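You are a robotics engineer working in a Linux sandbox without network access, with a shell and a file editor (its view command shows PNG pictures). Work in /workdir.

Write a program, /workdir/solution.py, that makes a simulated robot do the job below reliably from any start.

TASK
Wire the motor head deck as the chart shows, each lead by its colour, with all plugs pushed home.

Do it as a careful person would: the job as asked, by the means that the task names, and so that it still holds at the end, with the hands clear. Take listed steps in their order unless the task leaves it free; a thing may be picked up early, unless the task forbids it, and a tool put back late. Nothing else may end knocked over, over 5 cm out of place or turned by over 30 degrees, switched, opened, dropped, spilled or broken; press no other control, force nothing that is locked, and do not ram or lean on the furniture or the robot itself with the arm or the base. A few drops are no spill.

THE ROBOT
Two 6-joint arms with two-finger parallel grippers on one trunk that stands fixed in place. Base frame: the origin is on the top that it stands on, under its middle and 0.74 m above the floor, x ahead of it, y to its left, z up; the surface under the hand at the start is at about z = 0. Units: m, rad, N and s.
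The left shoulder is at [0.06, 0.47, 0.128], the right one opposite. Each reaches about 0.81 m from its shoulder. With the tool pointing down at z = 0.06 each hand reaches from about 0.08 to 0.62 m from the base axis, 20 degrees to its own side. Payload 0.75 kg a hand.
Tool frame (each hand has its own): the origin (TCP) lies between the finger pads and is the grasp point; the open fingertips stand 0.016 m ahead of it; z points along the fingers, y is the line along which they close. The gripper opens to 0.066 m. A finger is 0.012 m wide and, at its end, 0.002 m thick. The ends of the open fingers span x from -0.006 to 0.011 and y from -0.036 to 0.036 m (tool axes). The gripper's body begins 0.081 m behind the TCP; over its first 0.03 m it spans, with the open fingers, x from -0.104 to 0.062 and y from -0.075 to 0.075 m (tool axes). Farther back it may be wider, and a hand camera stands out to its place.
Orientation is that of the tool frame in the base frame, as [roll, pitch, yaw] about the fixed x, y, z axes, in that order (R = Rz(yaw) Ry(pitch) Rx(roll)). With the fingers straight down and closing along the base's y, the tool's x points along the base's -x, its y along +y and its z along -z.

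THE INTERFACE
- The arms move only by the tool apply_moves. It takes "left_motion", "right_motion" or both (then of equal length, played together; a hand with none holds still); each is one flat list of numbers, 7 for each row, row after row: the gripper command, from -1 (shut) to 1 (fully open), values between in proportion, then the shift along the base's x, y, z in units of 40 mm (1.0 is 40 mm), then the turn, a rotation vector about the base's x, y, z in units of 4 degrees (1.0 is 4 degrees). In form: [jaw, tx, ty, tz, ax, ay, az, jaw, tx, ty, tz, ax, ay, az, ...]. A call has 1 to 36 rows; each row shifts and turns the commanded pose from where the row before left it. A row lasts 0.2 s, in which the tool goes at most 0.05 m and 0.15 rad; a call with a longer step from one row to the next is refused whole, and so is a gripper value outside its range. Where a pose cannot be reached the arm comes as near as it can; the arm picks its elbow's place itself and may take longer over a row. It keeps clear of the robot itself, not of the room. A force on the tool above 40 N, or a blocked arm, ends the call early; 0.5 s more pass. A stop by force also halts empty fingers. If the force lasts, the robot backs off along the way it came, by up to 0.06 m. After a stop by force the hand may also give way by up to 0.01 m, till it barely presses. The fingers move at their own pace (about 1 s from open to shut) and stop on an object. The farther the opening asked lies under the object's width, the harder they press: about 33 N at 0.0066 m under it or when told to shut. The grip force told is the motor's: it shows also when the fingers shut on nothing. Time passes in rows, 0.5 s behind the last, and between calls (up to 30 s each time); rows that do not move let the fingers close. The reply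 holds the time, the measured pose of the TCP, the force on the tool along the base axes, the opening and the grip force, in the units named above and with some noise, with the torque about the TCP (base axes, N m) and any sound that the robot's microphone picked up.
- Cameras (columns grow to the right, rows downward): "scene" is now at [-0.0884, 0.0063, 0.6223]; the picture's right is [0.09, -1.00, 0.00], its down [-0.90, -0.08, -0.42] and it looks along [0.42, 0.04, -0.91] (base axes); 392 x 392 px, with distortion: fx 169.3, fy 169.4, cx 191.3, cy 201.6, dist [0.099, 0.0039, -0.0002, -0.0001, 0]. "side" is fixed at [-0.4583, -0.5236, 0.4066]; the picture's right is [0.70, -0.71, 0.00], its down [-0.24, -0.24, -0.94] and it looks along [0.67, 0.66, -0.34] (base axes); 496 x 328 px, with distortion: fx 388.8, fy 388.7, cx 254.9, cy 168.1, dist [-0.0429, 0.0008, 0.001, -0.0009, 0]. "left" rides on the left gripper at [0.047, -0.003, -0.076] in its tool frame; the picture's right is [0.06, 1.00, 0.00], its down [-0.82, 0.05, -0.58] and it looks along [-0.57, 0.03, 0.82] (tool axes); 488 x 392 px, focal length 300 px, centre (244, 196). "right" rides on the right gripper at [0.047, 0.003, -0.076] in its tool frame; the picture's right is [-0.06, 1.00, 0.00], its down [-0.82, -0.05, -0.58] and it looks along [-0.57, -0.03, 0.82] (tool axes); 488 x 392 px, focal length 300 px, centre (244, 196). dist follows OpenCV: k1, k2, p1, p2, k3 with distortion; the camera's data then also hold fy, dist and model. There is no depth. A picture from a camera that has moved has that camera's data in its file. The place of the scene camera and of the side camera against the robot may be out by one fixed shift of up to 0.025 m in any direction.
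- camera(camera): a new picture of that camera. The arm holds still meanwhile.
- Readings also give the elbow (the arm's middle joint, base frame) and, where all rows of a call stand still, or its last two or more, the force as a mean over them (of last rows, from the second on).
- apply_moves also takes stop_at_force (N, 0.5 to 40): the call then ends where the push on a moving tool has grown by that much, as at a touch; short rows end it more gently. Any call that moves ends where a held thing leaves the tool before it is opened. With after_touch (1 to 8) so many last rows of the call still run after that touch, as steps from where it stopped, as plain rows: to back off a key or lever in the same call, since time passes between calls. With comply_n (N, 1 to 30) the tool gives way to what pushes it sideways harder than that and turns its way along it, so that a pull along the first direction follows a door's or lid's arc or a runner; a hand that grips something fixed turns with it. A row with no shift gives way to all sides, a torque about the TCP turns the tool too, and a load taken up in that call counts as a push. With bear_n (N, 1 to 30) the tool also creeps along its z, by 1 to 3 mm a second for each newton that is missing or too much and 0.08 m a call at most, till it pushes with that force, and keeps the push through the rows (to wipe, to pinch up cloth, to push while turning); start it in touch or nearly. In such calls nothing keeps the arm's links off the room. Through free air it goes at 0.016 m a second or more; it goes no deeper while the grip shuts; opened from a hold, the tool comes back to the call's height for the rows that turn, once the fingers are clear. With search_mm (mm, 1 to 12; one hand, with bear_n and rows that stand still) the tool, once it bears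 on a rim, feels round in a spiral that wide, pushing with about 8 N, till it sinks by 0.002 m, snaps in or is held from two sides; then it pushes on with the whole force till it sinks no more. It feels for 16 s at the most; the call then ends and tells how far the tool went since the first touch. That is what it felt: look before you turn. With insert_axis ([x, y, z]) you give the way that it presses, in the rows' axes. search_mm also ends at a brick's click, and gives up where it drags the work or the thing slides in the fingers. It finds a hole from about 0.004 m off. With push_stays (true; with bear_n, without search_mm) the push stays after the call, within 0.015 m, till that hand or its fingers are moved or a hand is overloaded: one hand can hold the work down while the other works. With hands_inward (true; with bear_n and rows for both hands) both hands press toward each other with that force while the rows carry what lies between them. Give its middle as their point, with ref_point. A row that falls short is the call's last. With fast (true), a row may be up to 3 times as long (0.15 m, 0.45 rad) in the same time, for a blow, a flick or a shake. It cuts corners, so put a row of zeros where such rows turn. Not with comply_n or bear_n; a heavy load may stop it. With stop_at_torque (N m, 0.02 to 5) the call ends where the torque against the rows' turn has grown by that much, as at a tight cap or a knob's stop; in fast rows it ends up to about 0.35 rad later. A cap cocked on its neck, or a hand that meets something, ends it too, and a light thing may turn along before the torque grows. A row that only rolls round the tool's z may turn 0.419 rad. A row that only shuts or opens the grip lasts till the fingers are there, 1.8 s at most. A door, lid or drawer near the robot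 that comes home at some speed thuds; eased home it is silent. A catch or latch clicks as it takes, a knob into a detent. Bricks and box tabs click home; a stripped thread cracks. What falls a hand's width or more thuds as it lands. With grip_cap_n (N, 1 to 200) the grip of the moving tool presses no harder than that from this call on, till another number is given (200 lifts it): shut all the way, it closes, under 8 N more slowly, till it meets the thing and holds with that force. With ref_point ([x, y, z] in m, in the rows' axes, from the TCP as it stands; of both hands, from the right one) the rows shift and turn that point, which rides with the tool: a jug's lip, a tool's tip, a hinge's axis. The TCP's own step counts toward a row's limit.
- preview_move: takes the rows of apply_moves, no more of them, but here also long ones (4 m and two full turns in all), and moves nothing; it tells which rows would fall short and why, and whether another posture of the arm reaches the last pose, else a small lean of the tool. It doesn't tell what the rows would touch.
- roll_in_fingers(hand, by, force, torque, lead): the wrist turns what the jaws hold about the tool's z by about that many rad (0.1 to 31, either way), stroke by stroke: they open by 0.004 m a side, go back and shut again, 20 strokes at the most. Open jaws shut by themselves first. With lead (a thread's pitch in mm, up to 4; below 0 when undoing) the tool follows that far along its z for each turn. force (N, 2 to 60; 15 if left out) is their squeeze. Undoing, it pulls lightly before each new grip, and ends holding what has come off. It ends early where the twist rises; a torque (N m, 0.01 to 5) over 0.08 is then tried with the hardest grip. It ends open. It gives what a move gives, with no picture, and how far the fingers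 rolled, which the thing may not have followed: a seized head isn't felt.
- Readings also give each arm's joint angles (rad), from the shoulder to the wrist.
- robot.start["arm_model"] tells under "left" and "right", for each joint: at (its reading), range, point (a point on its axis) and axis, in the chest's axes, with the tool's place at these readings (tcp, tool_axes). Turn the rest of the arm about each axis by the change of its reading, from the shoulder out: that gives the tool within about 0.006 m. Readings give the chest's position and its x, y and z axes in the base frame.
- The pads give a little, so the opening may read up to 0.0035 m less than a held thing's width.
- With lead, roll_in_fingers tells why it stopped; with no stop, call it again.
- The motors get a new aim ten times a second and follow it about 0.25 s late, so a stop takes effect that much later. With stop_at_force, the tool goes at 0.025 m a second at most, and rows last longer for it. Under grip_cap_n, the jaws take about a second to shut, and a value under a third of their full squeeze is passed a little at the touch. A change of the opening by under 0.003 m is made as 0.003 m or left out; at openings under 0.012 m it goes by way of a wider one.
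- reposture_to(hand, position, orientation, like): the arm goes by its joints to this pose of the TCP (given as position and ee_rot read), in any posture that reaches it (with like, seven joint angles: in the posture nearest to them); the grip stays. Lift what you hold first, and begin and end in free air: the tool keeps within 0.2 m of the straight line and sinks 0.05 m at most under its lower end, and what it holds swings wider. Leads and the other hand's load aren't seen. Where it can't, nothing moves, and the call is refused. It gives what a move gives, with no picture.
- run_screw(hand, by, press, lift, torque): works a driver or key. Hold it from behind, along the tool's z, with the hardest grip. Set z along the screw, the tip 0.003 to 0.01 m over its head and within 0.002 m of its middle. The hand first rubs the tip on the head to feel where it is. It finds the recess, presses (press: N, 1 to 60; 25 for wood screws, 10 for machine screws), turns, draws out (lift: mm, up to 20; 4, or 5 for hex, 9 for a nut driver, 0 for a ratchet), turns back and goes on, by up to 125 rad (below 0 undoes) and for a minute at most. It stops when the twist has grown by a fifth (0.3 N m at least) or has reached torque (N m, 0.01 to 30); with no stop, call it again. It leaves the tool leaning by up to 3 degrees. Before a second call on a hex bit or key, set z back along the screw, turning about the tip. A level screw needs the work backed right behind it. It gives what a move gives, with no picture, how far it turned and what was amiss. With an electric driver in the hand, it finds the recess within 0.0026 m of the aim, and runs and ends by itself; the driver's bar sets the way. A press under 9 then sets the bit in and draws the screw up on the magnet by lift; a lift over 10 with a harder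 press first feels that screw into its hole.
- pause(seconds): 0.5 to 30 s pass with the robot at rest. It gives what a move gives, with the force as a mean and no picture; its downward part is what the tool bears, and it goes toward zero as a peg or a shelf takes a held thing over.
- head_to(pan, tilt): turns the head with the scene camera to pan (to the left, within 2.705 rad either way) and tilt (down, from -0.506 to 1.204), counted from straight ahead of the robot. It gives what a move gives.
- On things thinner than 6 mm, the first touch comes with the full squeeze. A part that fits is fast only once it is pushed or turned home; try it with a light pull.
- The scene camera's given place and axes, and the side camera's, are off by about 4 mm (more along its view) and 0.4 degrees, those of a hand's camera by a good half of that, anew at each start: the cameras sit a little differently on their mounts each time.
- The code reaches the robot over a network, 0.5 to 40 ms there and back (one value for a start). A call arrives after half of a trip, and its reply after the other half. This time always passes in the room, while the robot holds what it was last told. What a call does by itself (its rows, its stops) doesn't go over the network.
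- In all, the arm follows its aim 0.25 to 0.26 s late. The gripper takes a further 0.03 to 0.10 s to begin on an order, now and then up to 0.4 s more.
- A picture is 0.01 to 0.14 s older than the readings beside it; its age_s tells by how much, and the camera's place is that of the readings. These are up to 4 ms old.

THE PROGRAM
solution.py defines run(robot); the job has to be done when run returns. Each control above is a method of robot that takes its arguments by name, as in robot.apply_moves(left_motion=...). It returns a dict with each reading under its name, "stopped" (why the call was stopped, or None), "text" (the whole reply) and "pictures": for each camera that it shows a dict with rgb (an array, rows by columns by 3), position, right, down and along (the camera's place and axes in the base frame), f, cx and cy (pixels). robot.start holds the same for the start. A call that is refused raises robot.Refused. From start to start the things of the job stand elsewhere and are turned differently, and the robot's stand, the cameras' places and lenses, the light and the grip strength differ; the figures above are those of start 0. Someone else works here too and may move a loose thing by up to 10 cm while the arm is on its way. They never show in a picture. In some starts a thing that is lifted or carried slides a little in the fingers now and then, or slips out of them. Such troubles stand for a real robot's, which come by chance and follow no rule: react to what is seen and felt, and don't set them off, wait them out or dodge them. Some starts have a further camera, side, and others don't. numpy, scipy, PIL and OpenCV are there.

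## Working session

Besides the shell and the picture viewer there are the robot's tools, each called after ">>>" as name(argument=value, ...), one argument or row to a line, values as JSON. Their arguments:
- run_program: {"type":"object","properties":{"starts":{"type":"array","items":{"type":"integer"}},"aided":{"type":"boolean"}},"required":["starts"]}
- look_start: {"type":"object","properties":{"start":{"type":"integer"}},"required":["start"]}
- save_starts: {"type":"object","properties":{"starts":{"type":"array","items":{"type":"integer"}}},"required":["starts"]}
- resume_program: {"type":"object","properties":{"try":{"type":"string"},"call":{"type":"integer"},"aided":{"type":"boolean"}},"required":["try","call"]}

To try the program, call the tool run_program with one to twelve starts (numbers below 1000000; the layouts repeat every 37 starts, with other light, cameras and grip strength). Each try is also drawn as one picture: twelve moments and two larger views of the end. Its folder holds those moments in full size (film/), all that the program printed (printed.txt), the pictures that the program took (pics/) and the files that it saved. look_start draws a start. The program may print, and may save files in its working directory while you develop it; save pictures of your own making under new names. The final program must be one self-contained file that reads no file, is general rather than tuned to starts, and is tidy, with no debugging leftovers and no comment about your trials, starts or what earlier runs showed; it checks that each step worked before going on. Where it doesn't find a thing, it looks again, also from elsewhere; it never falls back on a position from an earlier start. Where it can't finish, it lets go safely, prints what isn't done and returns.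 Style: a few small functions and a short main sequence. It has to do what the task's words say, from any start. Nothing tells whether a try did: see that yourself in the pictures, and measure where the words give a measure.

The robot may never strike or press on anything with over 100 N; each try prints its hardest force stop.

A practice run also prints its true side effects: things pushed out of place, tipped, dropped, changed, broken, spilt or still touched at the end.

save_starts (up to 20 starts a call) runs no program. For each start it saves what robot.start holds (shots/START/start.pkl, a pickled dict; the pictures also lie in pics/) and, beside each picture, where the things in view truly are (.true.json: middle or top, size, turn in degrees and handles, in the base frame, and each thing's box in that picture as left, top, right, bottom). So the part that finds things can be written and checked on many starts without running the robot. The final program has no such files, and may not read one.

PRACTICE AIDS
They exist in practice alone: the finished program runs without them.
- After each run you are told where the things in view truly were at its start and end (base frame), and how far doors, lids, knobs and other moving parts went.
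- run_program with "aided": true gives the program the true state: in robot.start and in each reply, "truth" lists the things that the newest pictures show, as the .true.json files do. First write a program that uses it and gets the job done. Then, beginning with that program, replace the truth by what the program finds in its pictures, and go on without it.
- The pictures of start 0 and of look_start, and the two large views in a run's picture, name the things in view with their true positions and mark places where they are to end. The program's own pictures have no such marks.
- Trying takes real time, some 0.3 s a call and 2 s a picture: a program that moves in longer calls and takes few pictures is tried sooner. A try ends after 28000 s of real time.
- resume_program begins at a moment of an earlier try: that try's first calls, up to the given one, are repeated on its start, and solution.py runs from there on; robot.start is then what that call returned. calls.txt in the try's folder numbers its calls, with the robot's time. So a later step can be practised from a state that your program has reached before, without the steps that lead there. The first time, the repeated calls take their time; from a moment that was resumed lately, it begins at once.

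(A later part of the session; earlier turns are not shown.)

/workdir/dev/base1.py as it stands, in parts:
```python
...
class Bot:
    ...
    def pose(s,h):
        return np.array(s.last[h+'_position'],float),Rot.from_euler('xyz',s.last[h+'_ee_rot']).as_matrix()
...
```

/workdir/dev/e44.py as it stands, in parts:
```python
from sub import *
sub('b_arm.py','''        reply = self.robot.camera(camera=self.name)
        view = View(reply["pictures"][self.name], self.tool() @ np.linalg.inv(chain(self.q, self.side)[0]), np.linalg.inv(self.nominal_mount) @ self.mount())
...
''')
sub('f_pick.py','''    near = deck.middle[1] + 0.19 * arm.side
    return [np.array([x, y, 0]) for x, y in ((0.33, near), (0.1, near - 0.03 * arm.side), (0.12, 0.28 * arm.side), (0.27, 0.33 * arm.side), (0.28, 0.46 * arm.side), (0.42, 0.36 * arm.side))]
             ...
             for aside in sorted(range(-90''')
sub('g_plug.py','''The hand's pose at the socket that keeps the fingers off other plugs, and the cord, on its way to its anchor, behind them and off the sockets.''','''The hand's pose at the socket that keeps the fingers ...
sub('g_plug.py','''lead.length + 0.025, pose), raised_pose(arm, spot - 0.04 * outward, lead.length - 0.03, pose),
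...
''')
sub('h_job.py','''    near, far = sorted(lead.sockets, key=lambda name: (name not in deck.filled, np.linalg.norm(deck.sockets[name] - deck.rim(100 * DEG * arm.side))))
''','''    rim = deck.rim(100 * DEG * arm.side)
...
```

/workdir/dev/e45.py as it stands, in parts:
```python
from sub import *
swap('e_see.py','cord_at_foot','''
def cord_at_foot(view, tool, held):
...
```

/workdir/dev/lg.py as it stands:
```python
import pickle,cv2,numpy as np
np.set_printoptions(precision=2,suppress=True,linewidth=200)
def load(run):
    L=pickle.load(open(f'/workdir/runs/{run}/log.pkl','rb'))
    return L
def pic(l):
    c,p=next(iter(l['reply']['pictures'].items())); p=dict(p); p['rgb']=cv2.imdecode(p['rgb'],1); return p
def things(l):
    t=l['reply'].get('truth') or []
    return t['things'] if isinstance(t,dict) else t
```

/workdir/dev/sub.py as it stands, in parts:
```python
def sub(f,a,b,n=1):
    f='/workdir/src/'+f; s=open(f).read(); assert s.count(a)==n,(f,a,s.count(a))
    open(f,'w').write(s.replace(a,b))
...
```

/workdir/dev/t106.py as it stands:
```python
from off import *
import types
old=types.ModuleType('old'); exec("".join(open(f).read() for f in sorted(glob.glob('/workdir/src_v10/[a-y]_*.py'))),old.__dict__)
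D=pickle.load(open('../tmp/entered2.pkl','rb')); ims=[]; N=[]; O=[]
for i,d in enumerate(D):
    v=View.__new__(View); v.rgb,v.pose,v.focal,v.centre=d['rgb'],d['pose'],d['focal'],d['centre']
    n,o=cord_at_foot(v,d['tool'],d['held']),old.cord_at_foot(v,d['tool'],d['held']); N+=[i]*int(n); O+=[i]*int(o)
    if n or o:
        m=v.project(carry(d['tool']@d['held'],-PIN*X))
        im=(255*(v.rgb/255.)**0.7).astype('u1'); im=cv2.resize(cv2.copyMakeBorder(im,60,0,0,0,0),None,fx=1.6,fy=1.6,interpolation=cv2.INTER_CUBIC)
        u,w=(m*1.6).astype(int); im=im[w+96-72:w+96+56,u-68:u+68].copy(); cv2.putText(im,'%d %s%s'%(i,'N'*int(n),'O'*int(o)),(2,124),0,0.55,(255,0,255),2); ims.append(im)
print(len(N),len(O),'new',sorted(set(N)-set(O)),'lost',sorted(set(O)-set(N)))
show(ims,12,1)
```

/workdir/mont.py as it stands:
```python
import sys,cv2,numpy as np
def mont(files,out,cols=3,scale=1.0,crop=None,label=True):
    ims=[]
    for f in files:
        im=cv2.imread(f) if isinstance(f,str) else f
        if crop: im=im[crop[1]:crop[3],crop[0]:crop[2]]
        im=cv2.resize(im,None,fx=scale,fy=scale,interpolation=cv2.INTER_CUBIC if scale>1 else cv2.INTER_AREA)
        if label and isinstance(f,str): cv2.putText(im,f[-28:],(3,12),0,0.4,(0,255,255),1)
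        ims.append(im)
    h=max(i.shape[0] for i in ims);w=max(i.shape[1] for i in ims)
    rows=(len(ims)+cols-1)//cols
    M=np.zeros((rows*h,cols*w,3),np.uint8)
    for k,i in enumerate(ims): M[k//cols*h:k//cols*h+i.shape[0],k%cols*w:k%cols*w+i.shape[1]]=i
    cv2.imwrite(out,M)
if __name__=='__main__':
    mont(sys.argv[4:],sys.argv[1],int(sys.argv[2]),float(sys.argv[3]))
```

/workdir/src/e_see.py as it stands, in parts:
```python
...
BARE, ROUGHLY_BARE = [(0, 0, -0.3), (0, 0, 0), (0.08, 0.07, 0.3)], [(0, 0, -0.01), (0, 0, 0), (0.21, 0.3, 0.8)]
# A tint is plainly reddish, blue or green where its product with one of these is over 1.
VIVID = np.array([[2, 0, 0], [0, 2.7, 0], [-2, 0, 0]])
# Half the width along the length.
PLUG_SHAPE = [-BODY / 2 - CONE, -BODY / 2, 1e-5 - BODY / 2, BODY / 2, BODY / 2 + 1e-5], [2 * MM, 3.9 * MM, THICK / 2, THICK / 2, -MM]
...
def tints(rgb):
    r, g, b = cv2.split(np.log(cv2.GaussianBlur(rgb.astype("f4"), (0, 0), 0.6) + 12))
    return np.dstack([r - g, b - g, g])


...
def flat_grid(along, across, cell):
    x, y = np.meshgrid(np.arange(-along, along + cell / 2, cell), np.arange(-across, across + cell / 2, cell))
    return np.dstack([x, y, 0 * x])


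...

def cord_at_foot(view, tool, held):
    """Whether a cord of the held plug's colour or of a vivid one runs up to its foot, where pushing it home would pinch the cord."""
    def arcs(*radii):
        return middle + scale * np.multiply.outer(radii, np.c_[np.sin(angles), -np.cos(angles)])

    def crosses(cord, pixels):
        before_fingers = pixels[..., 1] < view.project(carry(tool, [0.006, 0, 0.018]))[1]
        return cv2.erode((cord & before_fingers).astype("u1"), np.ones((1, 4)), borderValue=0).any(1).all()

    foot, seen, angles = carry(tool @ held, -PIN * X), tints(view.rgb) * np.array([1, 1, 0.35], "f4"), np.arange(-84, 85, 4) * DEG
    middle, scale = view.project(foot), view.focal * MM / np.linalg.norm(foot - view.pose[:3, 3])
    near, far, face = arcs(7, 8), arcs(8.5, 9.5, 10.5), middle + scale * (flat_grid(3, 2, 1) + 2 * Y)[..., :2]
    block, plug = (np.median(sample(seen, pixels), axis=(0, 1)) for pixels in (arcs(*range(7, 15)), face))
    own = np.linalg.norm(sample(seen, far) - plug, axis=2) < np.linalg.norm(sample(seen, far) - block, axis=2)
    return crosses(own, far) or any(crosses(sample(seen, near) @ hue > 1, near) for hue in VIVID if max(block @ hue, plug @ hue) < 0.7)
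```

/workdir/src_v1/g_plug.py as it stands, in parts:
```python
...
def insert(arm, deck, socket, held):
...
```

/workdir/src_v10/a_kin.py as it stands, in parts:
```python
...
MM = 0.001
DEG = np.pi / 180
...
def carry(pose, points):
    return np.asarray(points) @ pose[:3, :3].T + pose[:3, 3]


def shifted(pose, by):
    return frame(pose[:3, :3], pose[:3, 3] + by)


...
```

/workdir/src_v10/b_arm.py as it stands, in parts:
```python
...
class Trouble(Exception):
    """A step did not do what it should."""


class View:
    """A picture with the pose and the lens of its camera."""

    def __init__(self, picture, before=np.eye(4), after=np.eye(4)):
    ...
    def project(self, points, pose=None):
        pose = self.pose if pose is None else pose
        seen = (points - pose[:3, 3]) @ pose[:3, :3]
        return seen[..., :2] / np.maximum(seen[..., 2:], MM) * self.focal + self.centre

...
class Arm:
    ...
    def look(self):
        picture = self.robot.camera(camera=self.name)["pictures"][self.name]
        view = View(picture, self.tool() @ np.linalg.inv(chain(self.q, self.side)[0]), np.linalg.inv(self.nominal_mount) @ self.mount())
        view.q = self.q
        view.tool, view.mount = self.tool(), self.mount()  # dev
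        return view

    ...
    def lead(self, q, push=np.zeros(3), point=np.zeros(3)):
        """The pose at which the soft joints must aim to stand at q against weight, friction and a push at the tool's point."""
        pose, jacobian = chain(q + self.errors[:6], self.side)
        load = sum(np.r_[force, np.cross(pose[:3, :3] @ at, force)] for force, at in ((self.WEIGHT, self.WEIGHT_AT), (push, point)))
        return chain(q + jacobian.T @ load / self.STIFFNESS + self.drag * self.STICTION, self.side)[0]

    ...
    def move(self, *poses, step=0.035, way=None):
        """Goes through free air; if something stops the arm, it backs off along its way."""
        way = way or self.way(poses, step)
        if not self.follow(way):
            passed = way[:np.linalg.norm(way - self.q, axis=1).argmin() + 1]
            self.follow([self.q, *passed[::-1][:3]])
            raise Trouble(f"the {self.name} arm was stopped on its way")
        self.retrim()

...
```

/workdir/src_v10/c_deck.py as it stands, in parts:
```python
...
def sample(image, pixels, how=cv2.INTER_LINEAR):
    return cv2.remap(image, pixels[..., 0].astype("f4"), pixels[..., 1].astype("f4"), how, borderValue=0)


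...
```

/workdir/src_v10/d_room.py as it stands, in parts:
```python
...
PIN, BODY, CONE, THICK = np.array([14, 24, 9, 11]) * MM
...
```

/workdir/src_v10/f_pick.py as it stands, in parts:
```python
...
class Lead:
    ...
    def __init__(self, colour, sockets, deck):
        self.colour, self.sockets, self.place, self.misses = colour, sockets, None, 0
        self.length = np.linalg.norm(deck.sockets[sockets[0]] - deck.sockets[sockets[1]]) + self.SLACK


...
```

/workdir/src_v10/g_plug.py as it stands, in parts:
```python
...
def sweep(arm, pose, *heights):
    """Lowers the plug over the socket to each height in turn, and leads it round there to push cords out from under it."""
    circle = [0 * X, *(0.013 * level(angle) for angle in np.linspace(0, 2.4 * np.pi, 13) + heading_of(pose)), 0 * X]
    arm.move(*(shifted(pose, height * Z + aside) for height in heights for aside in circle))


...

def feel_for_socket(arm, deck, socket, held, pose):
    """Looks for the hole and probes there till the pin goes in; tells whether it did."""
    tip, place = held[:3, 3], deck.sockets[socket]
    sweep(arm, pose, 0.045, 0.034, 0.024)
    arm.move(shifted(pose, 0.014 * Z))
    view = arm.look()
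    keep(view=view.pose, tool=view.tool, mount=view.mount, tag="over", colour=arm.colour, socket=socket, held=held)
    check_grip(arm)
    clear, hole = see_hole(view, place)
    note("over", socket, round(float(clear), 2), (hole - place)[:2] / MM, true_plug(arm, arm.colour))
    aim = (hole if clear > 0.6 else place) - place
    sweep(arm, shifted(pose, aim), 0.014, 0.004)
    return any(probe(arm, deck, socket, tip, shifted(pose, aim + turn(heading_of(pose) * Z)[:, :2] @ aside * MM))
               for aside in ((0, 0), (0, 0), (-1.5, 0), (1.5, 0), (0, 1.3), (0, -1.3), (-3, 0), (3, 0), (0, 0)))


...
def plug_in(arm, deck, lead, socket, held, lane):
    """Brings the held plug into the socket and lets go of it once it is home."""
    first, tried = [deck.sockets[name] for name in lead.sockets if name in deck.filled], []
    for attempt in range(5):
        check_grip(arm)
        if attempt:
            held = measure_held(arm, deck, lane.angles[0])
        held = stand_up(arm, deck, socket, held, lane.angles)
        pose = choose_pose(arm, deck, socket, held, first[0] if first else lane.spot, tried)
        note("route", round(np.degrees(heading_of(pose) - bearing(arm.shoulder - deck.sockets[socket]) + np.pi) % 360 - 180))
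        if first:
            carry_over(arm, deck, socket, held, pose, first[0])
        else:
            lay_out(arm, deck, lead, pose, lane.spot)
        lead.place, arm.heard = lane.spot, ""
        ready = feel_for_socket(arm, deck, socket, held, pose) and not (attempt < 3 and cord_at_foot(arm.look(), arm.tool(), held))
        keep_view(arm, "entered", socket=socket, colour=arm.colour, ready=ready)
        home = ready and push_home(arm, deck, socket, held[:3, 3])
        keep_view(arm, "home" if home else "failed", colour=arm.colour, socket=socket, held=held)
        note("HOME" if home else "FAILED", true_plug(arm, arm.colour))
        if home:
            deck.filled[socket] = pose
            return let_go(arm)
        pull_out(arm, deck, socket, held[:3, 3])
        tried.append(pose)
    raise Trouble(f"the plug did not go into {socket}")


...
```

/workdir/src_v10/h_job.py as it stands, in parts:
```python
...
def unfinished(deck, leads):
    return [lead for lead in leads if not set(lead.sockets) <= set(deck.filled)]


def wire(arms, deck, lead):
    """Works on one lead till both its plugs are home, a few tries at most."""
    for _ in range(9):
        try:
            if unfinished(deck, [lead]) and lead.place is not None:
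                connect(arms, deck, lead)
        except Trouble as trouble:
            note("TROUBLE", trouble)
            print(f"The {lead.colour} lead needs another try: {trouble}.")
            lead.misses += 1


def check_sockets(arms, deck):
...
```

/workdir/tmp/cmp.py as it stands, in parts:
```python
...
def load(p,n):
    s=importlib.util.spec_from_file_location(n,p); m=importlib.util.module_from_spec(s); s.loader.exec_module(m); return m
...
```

```bash
cd /workdir/dev; python3 - <<'E'
import pickle
D=pickle.load(open('../tmp/entered2.pkl','rb'))
print(len(D), {k:(v if not hasattr(v,'shape') else v.shape) for k,v in D[0].items()})
for i in (16,39,128,158,160,198,286,311,317,225,20,22,140): print(i,{k:v for k,v in D[i].items() if not hasattr(v,'shape')})
E
cat sub.py; cat off.py
```

```text
321 {'run': '043_start37', 'socket': 'BOARD L', 'colour': 'black', 'held': (4, 4), 'tool': (4, 4), 'pose': (4, 4), 'rgb': (392, 488, 3), 'focal': 300.4, 'centre': (2,), 'place': (3,)}
16 {'run': '043_start39', 'socket': 'BOARD A', 'colour': 'red', 'focal': 300.4}
39 {'run': '043_start40', 'socket': 'BOARD A', 'colour': 'red', 'focal': 300.4}
128 {'run': '043_start92', 'socket': 'BOARD A', 'colour': 'red', 'focal': 300.4}
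158 {'run': '044_start40', 'socket': 'BOARD L', 'colour': 'black', 'focal': 300.4}
160 {'run': '044_start40', 'socket': 'BOARD A', 'colour': 'red', 'focal': 300.4}
198 {'run': '045_start24', 'socket': '242_right.png', 'colour': '', 'focal': 300.4}
286 {'run': '046_start31', 'socket': '220_right.png', 'colour': '', 'focal': 300.4}
311 {'run': '046_start33', 'socket': '233_right.png', 'colour': '', 'focal': 300.4}
317 {'run': '046_start33', 'socket': '587_left.png', 'colour': '', 'focal': 300.4}
225 {'run': '045_start26', 'socket': '558_right.png', 'colour': '', 'focal': 300.4}
20 {'run': '043_start39', 'socket': 'MAINS N', 'colour': 'blue', 'focal': 300.4}
22 {'run': '043_start39', 'socket': 'MAINS N', 'colour': 'blue', 'focal': 300.4}
140 {'run': '040_start50', 'socket': 'BOARD L', 'colour': 'black', 'focal': 300.4}
def sub(f,a,b,n=1):
    f='/workdir/src/'+f; s=open(f).read(); assert s.count(a)==n,(f,a,s.count(a))
    open(f,'w').write(s.replace(a,b))
def swap(f,name,new):
    import re
    f='/workdir/src/'+f; s=open(f).read(); m=re.search(r'^def '+name+r'\(.*?(?=\n\n\n|\Z)',s,re.S|re.M); assert m,name
    open(f,'w').write(s[:m.start()]+new.strip('\n')+('\n' if m.end()==len(s) else '')+s[m.end():])
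import glob,sys
sys.path.insert(0,'/workdir'); sys.path.insert(0,'/workdir/dev')
_g=globals(); _n=__name__; __name__='offline'
for f in sorted(glob.glob('/workdir/src/[a-y]_*.py'))+['/workdir/dev/log.py']:
    exec(compile(open(f).read(),f,'exec'),_g)
__name__=_n
from lg import *
from mont import mont as _mont
def show(ims,cols=3,scale=1,out='/workdir/tmp/a.png'):
    _mont([np.ascontiguousarray(i[...,::-1]) if i.ndim==3 else cv2.cvtColor(i,cv2.COLOR_GRAY2BGR) for i in ims],out,cols,scale)
```

```bash
cd /workdir/dev; cat > t107.py <<'E'
from off import *
D=pickle.load(open('../tmp/entered2.pkl','rb'))
for i,d in enumerate(D):
    v=View.__new__(View); v.rgb,v.pose,v.focal,v.centre=d['rgb'],d['pose'],d['focal'],d['centre']
    tool,held=d['tool'],d['held']
    foot, seen, angles = carry(tool @ held, -PIN * X), tints(v.rgb) * np.array([1, 1, 0.35], "f4"), np.arange(-84, 85, 4) * DEG
    middle, scale = v.project(foot), v.focal * MM / np.linalg.norm(foot - v.pose[:3, 3])
    arcs=lambda *radii: middle + scale * np.multiply.outer(radii, np.c_[np.sin(angles), -np.cos(angles)])
    def crosses(cord, pixels):
        before_fingers = pixels[..., 1] < v.project(carry(tool, [0.006, 0, 0.018]))[1]
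        return cv2.erode((cord & before_fingers).astype("u1"), np.ones((1, 4)), borderValue=0).any(1).all()
    near=arcs(7,8); plug=np.median(sample(seen,middle + scale * (flat_grid(3, 2, 1) + 2 * Y)[..., :2]),axis=(0,1))
    for k,hue in enumerate(VIVID):
        if plug@hue<0.7 and crosses(sample(seen,near)@hue>1,near):
            s=(sample(seen,arcs(*range(7,15)))@hue>0.7).mean()
            if s<0.6: print(i,d['run'],d['socket'],d['colour'],'rbg'[k],round(float(s),2))
E
python3 t107.py
```

```text
11 043_start37 MAINS E green b 0.22
16 043_start39 BOARD A red g 0.47
20 043_start39 MAINS N blue r 0.1
22 043_start39 MAINS N blue r 0.13
23 043_start39 MAINS N blue r 0.33
24 043_start39 MAINS N blue r 0.27
25 043_start39 MAINS N blue r 0.29
26 043_start39 MAINS N blue r 0.36
27 043_start39 MAINS N blue r 0.37
29 043_start39 MAINS E green b 0.14
30 043_start39 MAINS N blue r 0.26
34 043_start39 MAINS N blue r 0.4
39 043_start40 BOARD A red g 0.49
65 043_start43 MAINS E green b 0.29
86 043_start46 MAINS N blue r 0.28
92 043_start49 BOARD A red g 0.51
128 043_start92 BOARD A red g 0.49
140 040_start50 BOARD L black b 0.1
141 040_start50 BOARD L black b 0.1
158 044_start40 BOARD L black g 0.37
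160 044_start40 BOARD A red g 0.47
198 045_start24 242_right.png  g 0.47
206 045_start24 817_left.png  b 0.18
225 045_start26 558_right.png  r 0.13
278 046_start30 420_right.png  r 0.3
286 046_start31 220_right.png  g 0.44
311 046_start33 233_right.png  g 0.49
317 046_start33 587_left.png  r 0.16
```

```bash
cd /workdir; grep -c "was stopped on its way" runs/04*/printed.txt | grep -v ':0'; grep -h "needs another" runs/04[3-6]*/printed.txt | sed 's/The [a-z]* lead//' | sort | uniq -c; cat runs/045_start24/printed.txt
```

```text
runs/043_start39/printed.txt:1
runs/043_start40/printed.txt:1
runs/045_start24/printed.txt:6
      8  needs another try: it is no longer where it was.
      5  needs another try: the fingers did not get it alone.
     22  needs another try: the fingers may have caught a cord with the plug.
      5  needs another try: the fingers met something beside it.
     10  needs another try: the hand could not get over it.
      7  needs another try: the left arm was stopped on its way.
      5  needs another try: the plug does not sit in the fingers as needed.
      3  needs another try: the plug was not made out in the fingers.
      1  needs another try: the right arm was stopped on its way.
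The brown lead needs another try: the left arm was stopped on its way.
The brown lead needs another try: the left arm was stopped on its way.
The brown lead needs another try: the left arm was stopped on its way.
The brown lead needs another try: the hand could not get over it.
The brown lead needs another try: the left arm was stopped on its way.
The brown lead needs another try: it is no longer where it was.
The brown lead needs another try: the left arm was stopped on its way.
The brown lead needs another try: the fingers did not get it alone.
The brown lead needs another try: the plug was not made out in the fingers.
The green lead needs another try: the fingers may have caught a cord with the plug.
The brown lead needs another try: the left arm was stopped on its way.
The brown lead needs another try: it is no longer where it was.
The brown lead needs another try: the fingers did not get it alone.
The brown lead needs another try: it is no longer where it was.
The brown lead needs another try: the hand could not get over it.
The brown lead needs another try: it is no longer where it was.
The brown lead needs another try: the fingers did not get it alone.
The brown lead needs another try: it is no longer where it was.
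The brown lead needs another try: the hand could not get over it.
The brown lead needs another try: the hand could not get over it.
The brown lead needs another try: the fingers did not get it alone.
The brown lead needs another try: the hand could not get over it.
The brown lead needs another try: the hand could not get over it.
The brown lead needs another try: the hand could not get over it.
The brown lead needs another try: the fingers did not get it alone.
The brown lead needs another try: the hand could not get over it.
The brown lead needs another try: it is no longer where it was.
The brown lead needs another try: the hand could not get over it.
Not done: no plug is home in MAINS L, SWITCH IN.
```

```bash
cd /workdir/dev; cat > e46.py <<'E'
from sub import *
sub('e_see.py','''# A tint is plainly reddish, blue or green where its product with one of these is over 1.
VIVID = np.array([[2, 0, 0], [0, 2.7, 0], [-2, 0, 0]])
''','''# A tint is plainly of that hue where its product with these weights is over 1; two of the blocks have such a hue themselves.
VIVID, PAINTS = {"red": (2, 0, 0), "blue": (0, 2.7, 0), "green": (-2, 0, 0)}, {"SWITCH": "red", "BOARD": "green"}
''')
sub('e_see.py','def cord_at_foot(view, tool, held):','def cord_at_foot(view, tool, held, socket):')
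sub('e_see.py','''    return crosses(own, far) or any(crosses(sample(seen, near) @ hue > 1, near) for hue in VIVID if max(block @ hue, plug @ hue) < 0.7)
''','''    foreign = [hue for name, hue in VIVID.items() if name != PAINTS.get(socket.split()[0]) and max(block @ hue, plug @ hue) < 0.7]
    return crosses(own, far) or any(crosses(sample(seen, near) @ hue > 1, near) for hue in foreign)
''')
sub('g_plug.py','def feel_for_socket(arm, deck, socket, held, pose):','def feel_for_socket(arm, deck, socket, held, pose, sweep_low):')
sub('g_plug.py','''    sweep(arm, shifted(pose, aim), 0.014, 0.004)
''','''    if sweep_low:
        sweep(arm, shifted(pose, aim), 0.014, 0.004)
''')
sub('g_plug.py','''        ready = feel_for_socket(arm, deck, socket, held, pose) and not (attempt < 3 and cord_at_foot(arm.look(), arm.tool(), held))
''','''        entered = feel_for_socket(arm, deck, socket, held, pose, sweep_low=attempt != 1)
        ready = entered and not (attempt < 4 and cord_at_foot(arm.look(), arm.tool(), held, socket))
''')
sub('b_arm.py','''    """A step did not do what it should."""
''','''    """A step did not do what it should."""


class Stopped(Trouble):
    """Something held an arm back."""
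''')
sub('b_arm.py','raise Trouble(f"the {self.name} arm was stopped on its way")','raise Stopped(f"the {self.name} arm was stopped on its way")')
sub('f_pick.py','self.colour, self.sockets, self.place, self.misses = colour, sockets, None, 0','self.colour, self.sockets, self.place, self.misses, self.snags = colour, sockets, None, 0, 0')
sub('h_job.py','''    """Works on one lead till both its plugs are home, a few tries at most."""''','''    """Works on one lead till both its plugs are home, a few tries at most; a lead that is caught somewhere is left alone."""''')
sub('h_job.py','if unfinished(deck, [lead]) and lead.place is not None:','if unfinished(deck, [lead]) and lead.place is not None and lead.snags < 3:')
sub('h_job.py','''            lead.misses += 1
''','''            lead.misses += 1
            lead.snags += isinstance(trouble, Stopped)
''')
E
python3 e46.py; sed -i "s/n,o=cord_at_foot(v,d\['tool'\],d\['held'\]),/n,o=cord_at_foot(v,d['tool'],d['held'],'BOARD L' if i in (198,286,311) else d['socket']),/" t106.py; python3 t106.py; grep -n "cord_at_foot\|feel_for_socket" *.py | grep -v "^e[0-9]\|^t[0-9]"
```

```text
50 35 new [11, 20, 22, 23, 24, 25, 26, 27, 29, 34, 65, 86, 206, 225, 278, 317] lost [263]
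x2.py:24:            note('RESULT',feel_for_socket(arm,deck,socket,held,pose))
```

View /workdir/tmp/a.png

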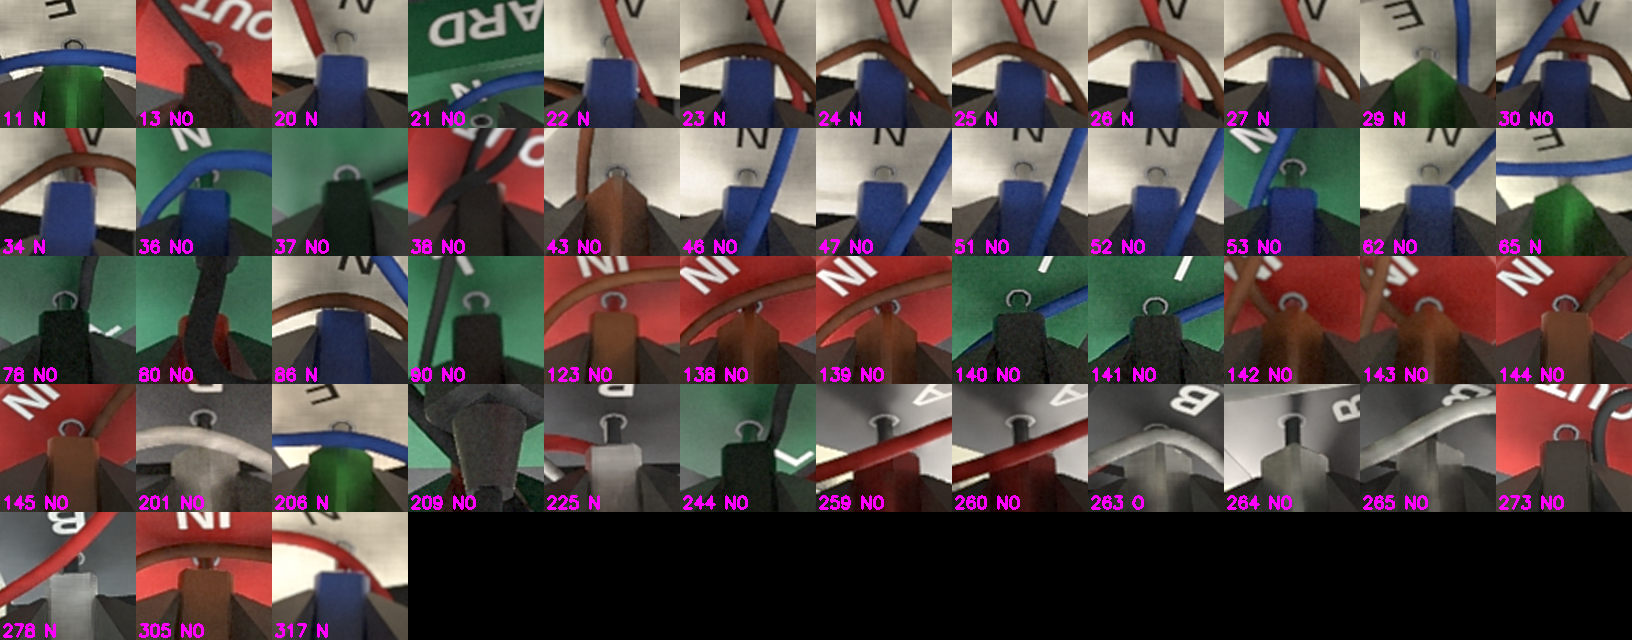

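```bash
cd /workdir; python3 strip.py tmp/final.py && cp tmp/final.py solution.py && cp -r src src_v11; python3 -m py_compile solution.py; awk 'length>140' solution.py | wc -l; grep -n "note(\|keep\b\|keep(\|keep_\|# dev\|true_" solution.py; diff solution.py runs/046_start33/solution.py
```

```text
0
317:    keep = (front != ((other * to_eye).sum(1) > 0)) & (to_eye @ camera[:3, 2] < -0.03) & ~hidden(points, camera[:3, 3])
318:    pixels = view.project(points[keep], camera)
319:    tangent = view.project((points + along * MM)[keep], camera) - pixels
320:    tangent *= np.where(front[keep], 1, -1)[:, None] / (np.linalg.norm(tangent, axis=1)[:, None] + 1e-9)
321:    return points[keep], kinds[keep], pixels, tangent[:, ::-1] * [1, -1]
941:    """The hand's poses that keep the pin's tip at the foot of the rim while the plug turns in the fingers to that slant."""
109,112d108
< class Stopped(Trouble):
<     """Something held an arm back."""
< 
< 
242c238
<             raise Stopped(f"the {self.name} arm was stopped on its way")
---
>             raise Trouble(f"the {self.name} arm was stopped on its way")
591,592d586
< # A tint is plainly of that hue where its product with these weights is over 1; two of the blocks have such a hue themselves.
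< VIVID, PAINTS = {"red": (2, 0, 0), "blue": (0, 2.7, 0), "green": (-2, 0, 0)}, {"SWITCH": "red", "BOARD": "green"}
748,756c742,743
< def cord_at_foot(view, tool, held, socket):
<     """Whether a cord of the held plug's colour or of a vivid one runs up to its foot, where pushing it home would pinch the cord."""
<     def arcs(*radii):
<         return middle + scale * np.multiply.outer(radii, np.c_[np.sin(angles), -np.cos(angles)])
< 
<     def crosses(cord, pixels):
<         before_fingers = pixels[..., 1] < view.project(carry(tool, [0.006, 0, 0.018]))[1]
<         return cv2.erode((cord & before_fingers).astype("u1"), np.ones((1, 4)), borderValue=0).any(1).all()
< 
---
> def cord_at_foot(view, tool, held):
>     """Whether a cord of the held plug's colour runs up to its foot, where pushing the plug home would pinch it."""
758,763c745,750
<     middle, scale = view.project(foot), view.focal * MM / np.linalg.norm(foot - view.pose[:3, 3])
<     near, far, face = arcs(7, 8), arcs(8.5, 9.5, 10.5), middle + scale * (flat_grid(3, 2, 1) + 2 * Y)[..., :2]
<     block, plug = (np.median(sample(seen, pixels), axis=(0, 1)) for pixels in (arcs(*range(7, 15)), face))
<     own = np.linalg.norm(sample(seen, far) - plug, axis=2) < np.linalg.norm(sample(seen, far) - block, axis=2)
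<     foreign = [hue for name, hue in VIVID.items() if name != PAINTS.get(socket.split()[0]) and max(block @ hue, plug @ hue) < 0.7]
<     return crosses(own, far) or any(crosses(sample(seen, near) @ hue > 1, near) for hue in foreign)
---
>     middle, scale = view.project(foot), view.focal / np.linalg.norm(foot - view.pose[:3, 3])
>     arcs = middle + scale * np.multiply.outer([0.0085, 0.0095, 0.0105], np.c_[np.sin(angles), -np.cos(angles)])
>     around, face = sample(seen, arcs), sample(seen, middle + scale * (flat_grid(3 * MM, 2 * MM, MM) + 2 * MM * Y)[..., :2])
>     unlike_block, unlike_plug = (np.linalg.norm(around - np.median(part, axis=(0, 1)), axis=2) for part in (around, face))
>     cord = (unlike_plug < unlike_block) & (arcs[..., 1] < view.project(carry(tool, [0.006, 0, 0.018]))[1])
>     return cv2.erode(cord.astype("u1"), np.ones((1, 4)), borderValue=0).any(1).all()
821c808
<         self.colour, self.sockets, self.place, self.misses, self.snags = colour, sockets, None, 0, 0
---
>         self.colour, self.sockets, self.place, self.misses = colour, sockets, None, 0
1105c1092
< def feel_for_socket(arm, deck, socket, held, pose, sweep_low):
---
> def feel_for_socket(arm, deck, socket, held, pose):
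1113,1114c1100
<     if sweep_low:
<         sweep(arm, shifted(pose, aim), 0.014, 0.004)
---
>     sweep(arm, shifted(pose, aim), 0.014, 0.004)
1198,1199c1184
<         entered = feel_for_socket(arm, deck, socket, held, pose, sweep_low=attempt != 1)
<         ready = entered and not (attempt < 4 and cord_at_foot(arm.look(), arm.tool(), held, socket))
---
>         ready = feel_for_socket(arm, deck, socket, held, pose) and not (attempt < 3 and cord_at_foot(arm.look(), arm.tool(), held))
1257c1242
<     """Works on one lead till both its plugs are home, a few tries at most; a lead that is caught somewhere is left alone."""
---
>     """Works on one lead till both its plugs are home, a few tries at most."""
1260c1245
<             if unfinished(deck, [lead]) and lead.place is not None and lead.snags < 3:
---
>             if unfinished(deck, [lead]) and lead.place is not None:
1265d1249
<             lead.snags += isinstance(trouble, Stopped)
```

>>> run_program(
  starts=[33,34,35,36,200],
)

```text
start 33: the program ran to its end; ended at 1109 s after 788 calls; force stops 0; side effects: none; picture: runs/047_start33/film.png
truly, at the start (base frame, m): brown lead middle [0.267, 0.297, 0.002]; brown bullet plug middle [0.169, 0.296, 0.006], turned -80.0 degrees; brown bullet plug middle [0.194, 0.266, 0.006], turned -80.0 degrees; black lead middle [0.331, -0.104, 0.002]; black bullet plug middle [0.236, -0.075, 0.006], turned -98.0 degrees; black bullet plug middle [0.251, -0.112, 0.006], turned -98.0 degrees; blue lead middle [0.28, 0.374, 0.002]; blue bullet plug middle [0.172, 0.395, 0.006], turned -92.0 degrees; blue bullet plug middle [0.191, 0.36, 0.006], turned -92.0 degrees; green lead middle [0.307, 0.514, 0.002]; green bullet plug middle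 [0.212, 0.54, 0.006], turned -96.0 degrees; green bullet plug middle [0.228, 0.504, 0.006], turned -96.0 degrees; red lead middle [0.208, -0.192, 0.002]; red bullet plug middle [0.11, -0.15, 0.006], turned -110.0 degrees; red bullet plug middle [0.117, -0.189, 0.006], turned -110.0 degrees; white lead middle [0.322, -0.232, 0.002]
truly, at the end (base frame, m): brown lead middle [0.194, 0.132, 0.068]; brown bullet plug middle [0.138, 0.117, 0.054], turned -151.0 degrees; black lead middle [0.187, 0.087, 0.057]; black bullet plug middle [0.208, 0.045, 0.05], turned 44.0 degrees; black bullet plug middle [0.138, 0.083, 0.054], turned 123.0 degrees; blue lead middle [0.188, 0.121, 0.074]; blue bullet plug middle [0.208, 0.011, 0.05], turned -89.0 degrees; blue bullet plug middle [0.198, 0.172, 0.05], turned -113.0 degrees; green lead middle [0.233, 0.191, 0.097]; green bullet plug middle [0.198, 0.14, 0.051], turned 96.0 degrees; green bullet plug middle [0.27, 0.188, 0.064], turned -100.0 degrees; red lead middle [0.237, 0.121, 0.074]; red bullet plug middle [0.27, 0.156, 0.064], turned 122.0 degrees; red bullet plug middle [0.254, 0.045, 0.05], turned -49.0 degrees; white lead middle [0.283, 0.107, 0.071]; white bullet plug middle [0.254, 0.011, 0.05], turned -69.0 degrees
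The brown lead needs another try: the fingers may have caught a cord with the plug.
The blue lead needs another try: the fingers may have caught a cord with the plug.
The blue lead needs another try: the fingers may have caught a cord with the plug.
Done: every plug has snapped home as the chart shows.

start 34: the program ran to its end; ended at 1045 s after 725 calls; force stops 0; side effects: none; picture: runs/047_start34/film.png
truly, at the start (base frame, m): brown lead middle [0.19, 0.209, 0.003]; brown bullet plug middle [0.104, 0.246, 0.006], turned -115.0 degrees; brown bullet plug middle [0.108, 0.207, 0.006], turned -115.0 degrees; black lead middle [0.205, -0.17, 0.002]; black bullet plug middle [0.135, -0.1, 0.006], turned -126.0 degrees; black bullet plug middle [0.131, -0.139, 0.006], turned -126.0 degrees; blue lead middle [0.288, 0.246, 0.002]; blue bullet plug middle [0.183, 0.277, 0.006], turned -98.0 degrees; blue bullet plug middle [0.198, 0.241, 0.006], turned -98.0 degrees; green lead middle [0.355, 0.486, 0.002]; green bullet plug middle [0.305, 0.424, 0.006], turned -53.0 degrees; red lead middle [0.36, -0.278, 0.002]; red bullet plug middle [0.261, -0.232, 0.006], turned -107.0 degrees; red bullet plug middle [0.27, -0.27, 0.006], turned -107.0 degrees; white lead middle [0.265, -0.411, 0.002]; white bullet plug middle [0.185, -0.337, 0.006], turned -125.0 degrees
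truly, at the end (base frame, m): brown lead middle [0.204, 0.112, 0.06]; brown bullet plug middle [0.188, 0.067, 0.054], turned 77.0 degrees; black lead middle [0.226, 0.052, 0.064]; black bullet plug middle [0.258, -0.005, 0.05], turned 47.0 degrees; black bullet plug middle [0.188, 0.033, 0.054], turned 37.0 degrees; blue lead middle [0.237, 0.017, 0.054]; blue bullet plug middle [0.248, 0.122, 0.05], turned -92.0 degrees; blue bullet plug middle [0.258, -0.039, 0.05], turned 43.0 degrees; green lead middle [0.319, 0.093, 0.11]; green bullet plug middle [0.248, 0.09, 0.052], turned -163.0 degrees; green bullet plug middle [0.32, 0.138, 0.064], turned -101.0 degrees; red lead middle [0.289, 0.077, 0.078]; red bullet plug middle [0.32, 0.106, 0.064], turned 106.0 degrees; red bullet plug middle [0.304, -0.005, 0.05], turned -66.0 degrees; white lead middle [0.335, 0.056, 0.07]; white bullet plug middle [0.304, -0.039, 0.05], turned -68.0 degrees
Done: every plug has snapped home as the chart shows.

start 35: the program ran to its end; ended at 955 s after 688 calls; force stops 0; side effects: none; picture: runs/047_start35/film.png
truly, at the start (base frame, m): brown lead middle [0.394, 0.273, 0.002]; brown bullet plug middle [0.3, 0.241, 0.006], turned -62.0 degrees; brown bullet plug middle [0.334, 0.221, 0.006], turned -62.0 degrees; black lead middle [0.169, -0.115, 0.011]; black bullet plug middle [0.075, -0.128, 0.006], turned -81.0 degrees; black bullet plug middle [0.101, -0.158, 0.006], turned -81.0 degrees; blue lead middle [0.263, 0.316, 0.002]; blue bullet plug middle [0.154, 0.318, 0.006], turned -83.0 degrees; blue bullet plug middle [0.178, 0.287, 0.006], turned -83.0 degrees; green lead middle [0.275, 0.378, 0.002]; green bullet plug middle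 [0.176, 0.387, 0.006], turned -86.0 degrees; green bullet plug middle [0.199, 0.354, 0.006], turned -86.0 degrees; red lead middle [0.325, -0.235, 0.002]; red bullet plug middle [0.224, -0.277, 0.006], turned -59.0 degrees; red bullet plug middle [0.259, -0.296, 0.006], turned -59.0 degrees; white lead middle [0.186, -0.285, 0.002]
truly, at the end (base frame, m): brown lead middle [0.201, 0.049, 0.063]; brown bullet plug middle [0.248, 0.104, 0.05], turned -92.0 degrees; brown bullet plug middle [0.188, 0.017, 0.054], turned -54.0 degrees; black lead middle [0.222, -0.061, 0.055]; black bullet plug middle [0.188, -0.017, 0.054], turned 126.0 degrees; black bullet plug middle [0.258, -0.055, 0.05], turned 47.0 degrees; blue lead middle [0.248, 0.021, 0.071]; blue bullet plug middle [0.258, -0.089, 0.05], turned -138.0 degrees; blue bullet plug middle [0.248, 0.072, 0.05], turned -84.0 degrees; green lead middle [0.299, 0.097, 0.112]; green bullet plug middle [0.248, 0.04, 0.05], turned 163.0 degrees; green bullet plug middle [0.32, 0.088, 0.064], turned -105.0 degrees; red lead middle [0.352, 0.021, 0.081]; red bullet plug middle [0.304, -0.055, 0.05], turned -75.0 degrees; red bullet plug middle [0.32, 0.056, 0.064], turned 5.0 degrees; white lead middle [0.339, 0.003, 0.1]
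The brown lead needs another try: the plug does not sit in the fingers as needed.
Done: every plug has snapped home as the chart shows.

start 36: the program ran to its end; ended at 1020 s after 708 calls; force stops 0; side effects: none; picture: runs/047_start36/film.png
truly, at the start (base frame, m): brown lead middle [0.146, 0.189, 0.007]; brown bullet plug middle [0.057, 0.157, 0.006], turned -72.0 degrees; brown bullet plug middle [0.087, 0.13, 0.006], turned -72.0 degrees; black lead middle [0.129, -0.199, 0.002]; black bullet plug middle [0.033, -0.173, 0.006], turned -96.0 degrees; black bullet plug middle [0.049, -0.209, 0.006], turned -96.0 degrees; blue lead middle [0.256, 0.172, 0.002]; blue bullet plug middle [0.155, 0.203, 0.006], turned -108.0 degrees; blue bullet plug middle [0.163, 0.165, 0.006], turned -108.0 degrees; green lead middle [0.336, 0.417, 0.002]; green bullet plug middle [0.237, 0.419, 0.006], turned -82.0 degrees; green bullet plug middle [0.262, 0.388, 0.006], turned -82.0 degrees; red lead middle [0.183, -0.318, 0.002]; red bullet plug middle [0.093, -0.256, 0.006], turned -116.0 degrees; red bullet plug middle [0.096, -0.295, 0.006], turned -116.0 degrees; white lead middle [0.306, -0.434, 0.002]
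truly, at the end (base frame, m): brown lead middle [0.173, 0.056, 0.101]; brown bullet plug middle [0.138, 0.017, 0.054], turned -166.0 degrees; brown bullet plug middle [0.198, 0.104, 0.05], turned -87.0 degrees; black lead middle [0.171, -0.064, 0.055]; black bullet plug middle [0.138, -0.017, 0.054], turned 122.0 degrees; black bullet plug middle [0.208, -0.055, 0.05], turned 50.0 degrees; blue lead middle [0.212, 0.0, 0.064]; blue bullet plug middle [0.198, 0.072, 0.05], turned -87.0 degrees; blue bullet plug middle [0.208, -0.089, 0.05], turned 85.0 degrees; green lead middle [0.228, 0.033, 0.1]; green bullet plug middle [0.27, 0.088, 0.064], turned -100.0 degrees; green bullet plug middle [0.198, 0.04, 0.05], turned 63.0 degrees; red lead middle [0.281, 0.044, 0.084]; red bullet plug middle [0.254, -0.055, 0.05], turned -71.0 degrees; red bullet plug middle [0.27, 0.056, 0.064], turned -47.0 degrees; white lead middle [0.289, 0.004, 0.081]
The blue lead needs another try: the fingers may have caught a cord with the plug.
The blue lead needs another try: the fingers may have caught a cord with the plug.
Done: every plug has snapped home as the chart shows.

start 200: the program ran to its end; ended at 1041 s after 714 calls; force stops 0; side effects: wd black lead is still touched; picture: runs/047_start200/film.png
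truly, at the start (base frame, m): brown lead middle [0.196, 0.217, 0.002]; brown bullet plug middle [0.097, 0.207, 0.006], turned -75.0 degrees; brown bullet plug middle [0.125, 0.18, 0.006], turned -75.0 degrees; black lead middle [0.231, -0.196, 0.002]; black bullet plug middle [0.132, -0.185, 0.006], turned -88.0 degrees; black bullet plug middle [0.154, -0.218, 0.006], turned -88.0 degrees; blue lead middle [0.083, 0.235, 0.002]; blue bullet plug middle [-0.011, 0.186, 0.006], turned -62.0 degrees; blue bullet plug middle [0.022, 0.165, 0.006], turned -62.0 degrees; green lead middle [0.25, 0.376, 0.002]; green bullet plug middle [0.151, 0.379, 0.006], turned -83.0 degrees; green bullet plug middle [0.175, 0.348, 0.006], turned -83.0 degrees; red lead middle [0.14, -0.263, 0.002]; red bullet plug middle [0.032, -0.278, 0.006], turned -74.0 degrees; red bullet plug middle [0.06, -0.305, 0.006], turned -74.0 degrees; white lead middle [0.284, -0.462, 0.002]
truly, at the end (base frame, m): brown lead middle [0.12, 0.056, 0.071]; brown bullet plug middle [0.088, 0.017, 0.054], turned 4.0 degrees; brown bullet plug middle [0.148, 0.104, 0.05], turned -126.0 degrees; black lead middle [0.097, -0.02, 0.065]; black bullet plug middle [0.158, -0.055, 0.05], turned 36.0 degrees; black bullet plug middle [0.088, -0.017, 0.054], turned 140.0 degrees; blue lead middle [0.147, 0.009, 0.079]; blue bullet plug middle [0.148, 0.072, 0.051], turned 124.0 degrees; blue bullet plug middle [0.158, -0.089, 0.05], turned -57.0 degrees; green lead middle [0.197, 0.026, 0.099]; green bullet plug middle [0.148, 0.04, 0.05], turned 102.0 degrees; green bullet plug middle [0.22, 0.088, 0.064], turned -109.0 degrees; red lead middle [0.226, -0.016, 0.078]; red bullet plug middle [0.22, 0.056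, 0.064], turned 138.0 degrees; red bullet plug middle [0.204, -0.055, 0.05], turned -48.0 degrees; white lead middle [0.235, 0.005, 0.072]
The brown lead needs another try: the fingers may have caught a cord with the plug.
Done: every plug has snapped home as the chart shows.
```

```bash
cd /workdir; cmp solution.py runs/047_start200/solution.py && echo same; ls runs/047_start200 runs/047_start200/film; ls runs/047_start200/pics | tail -12; cat dev/fin.py dev/pm.py
```

```text
same
runs/047_start200:
calls.txt
film
film.png
pics
printed.txt
solution.py

runs/047_start200/film:
00_0s.png
01_35s.png
02_72s.png
03_119s.png
04_173s.png
05_245s.png
06_339s.png
07_479s.png
08_663s.png
09_779s.png
10_914s.png
11_1041s.png
743_left.json
743_left.png
752_left.json
752_left.png
761_left.json
761_left.png
763_left.json
763_left.png
766_right.json
766_right.png
768_right.json
768_right.png
# fin.py RUN...: the last four check pictures of tries without a log
import sys,glob,cv2,numpy as np
sys.path.insert(0,'/workdir')
from mont import mont
ims=[]; k=int(sys.argv[1])
for pat in sys.argv[2:]:
  for run in sorted(glob.glob('/workdir/runs/'+pat)):
    F=sorted(glob.glob(run+'/pics/*.png'),key=lambda f:int(f.split('/')[-1].split('_')[0]))[-4:]
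    for f in (F if k==4 else [F[0],F[2]] if k==2 else [F[2]]):
        im=cv2.resize(cv2.imread(f)[60:330,110:380],None,fx=1.8,fy=1.8,interpolation=cv2.INTER_CUBIC); cv2.putText(im,run.split('/')[-1],(4,20),0,0.7,(255,0,255),2); ims.append(im)
mont(ims,'/workdir/tmp/a.png',4,1 if len(ims)<=8 else 0.8)
# pm.py RUN FROM TO [cols] [scale]: the pictures of a try between two calls (or a list a,b,c)
import sys,glob,cv2,json,numpy as np
sys.path.insert(0,'/workdir')
from mont import mont
run=sys.argv[1]; C=[(int(l.split()[0]),l.split()[1]) for l in open(f'/workdir/runs/{run}/calls.txt') if l.split()[-1]=='camera']
sel=(lambda n:n in map(int,sys.argv[2].strip(',').split(','))) if ',' in sys.argv[2] else (lambda n:int(sys.argv[2])<=n<=int(sys.argv[3]))
ims=[]
F=[f for f in sorted(glob.glob(f'/workdir/runs/{run}/pics/*.png'),key=lambda f:int(f.split('/')[-1].split('_')[0])) if '/000_' not in f]
assert len(F)==len(C),(len(F),len(C))
for f,(n,t) in zip(F,C):
    if sel(n):
        im=cv2.imread(f); j=json.load(open(f[:-3]+'json'))
        cv2.putText(im,f"#{n} {t}s",(4,385),0,0.8,(255,0,255),2); ims.append(im); print(n,t,f.split('/')[-1][:-4],j['position'],end='; ')
mont(ims,'/workdir/tmp/a.png',int(sys.argv[4]) if len(sys.argv)>4 else 5,float(sys.argv[5]) if len(sys.argv)>5 else 0.6)
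```

View /workdir/runs/047_start200/film.png

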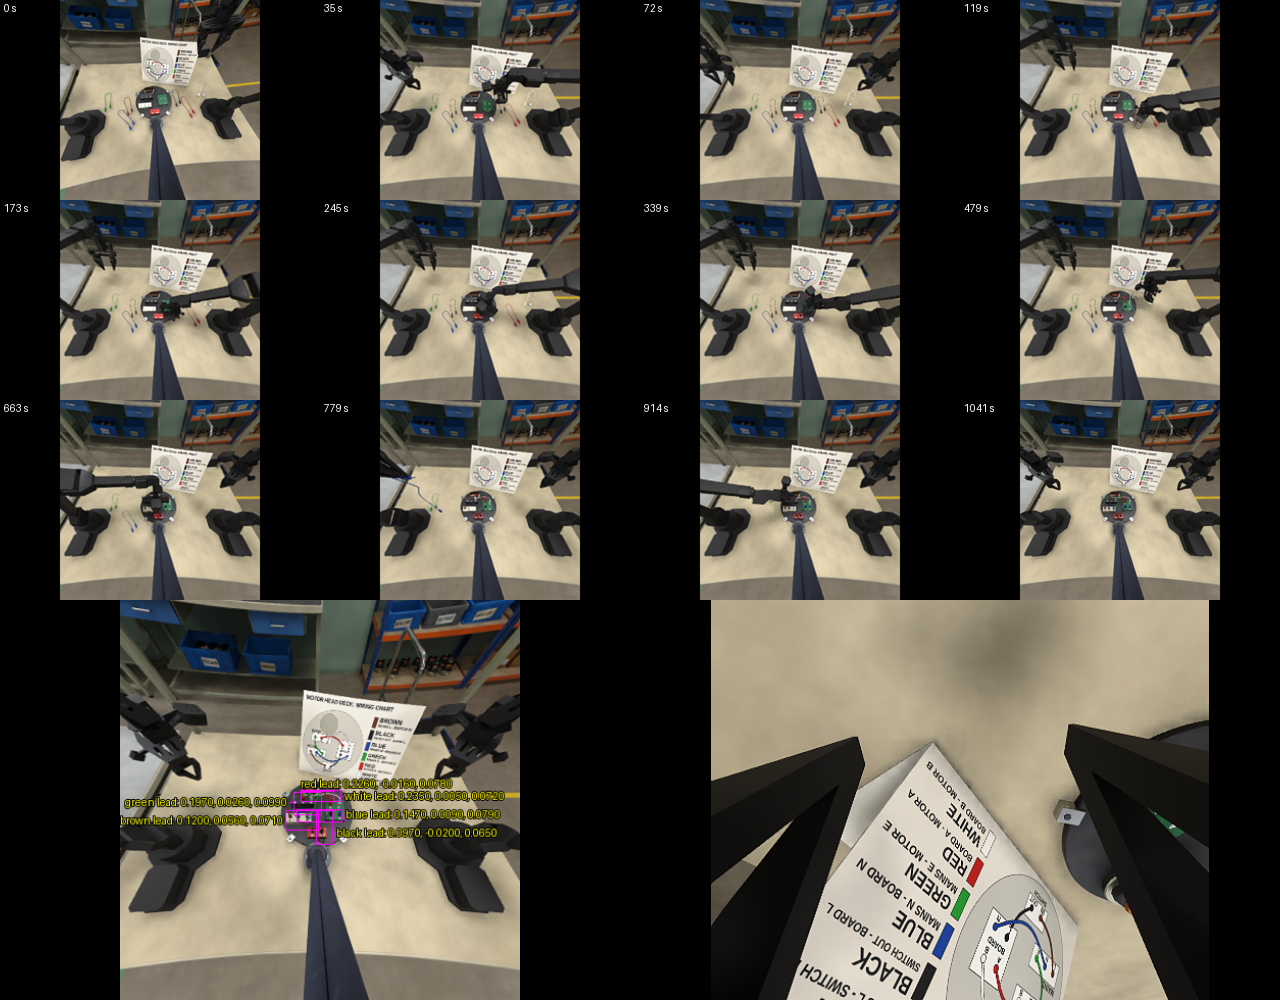

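```bash
cd /workdir; python3 - <<'E'
import cv2,sys,json
sys.path.insert(0,'.')
from mont import mont
ims=[cv2.resize(cv2.imread('runs/047_start200/pics/%s.png'%n),None,fx=1.6,fy=1.6,interpolation=cv2.INTER_CUBIC) for n in ('761_left','763_left','766_right','768_right')]
mont(ims,'tmp/a.png',2,1)
im=cv2.imread('runs/047_start200/film/11_1041s.png'); print(im.shape)
h,w=im.shape[:2]
cv2.imwrite('tmp/b.png',cv2.resize(im[int(h*.42):int(h*.72),int(w*.35):int(w*.65)],None,fx=7,fy=7,interpolation=cv2.INTER_CUBIC))
E
```

```text
(400, 640, 3)
```

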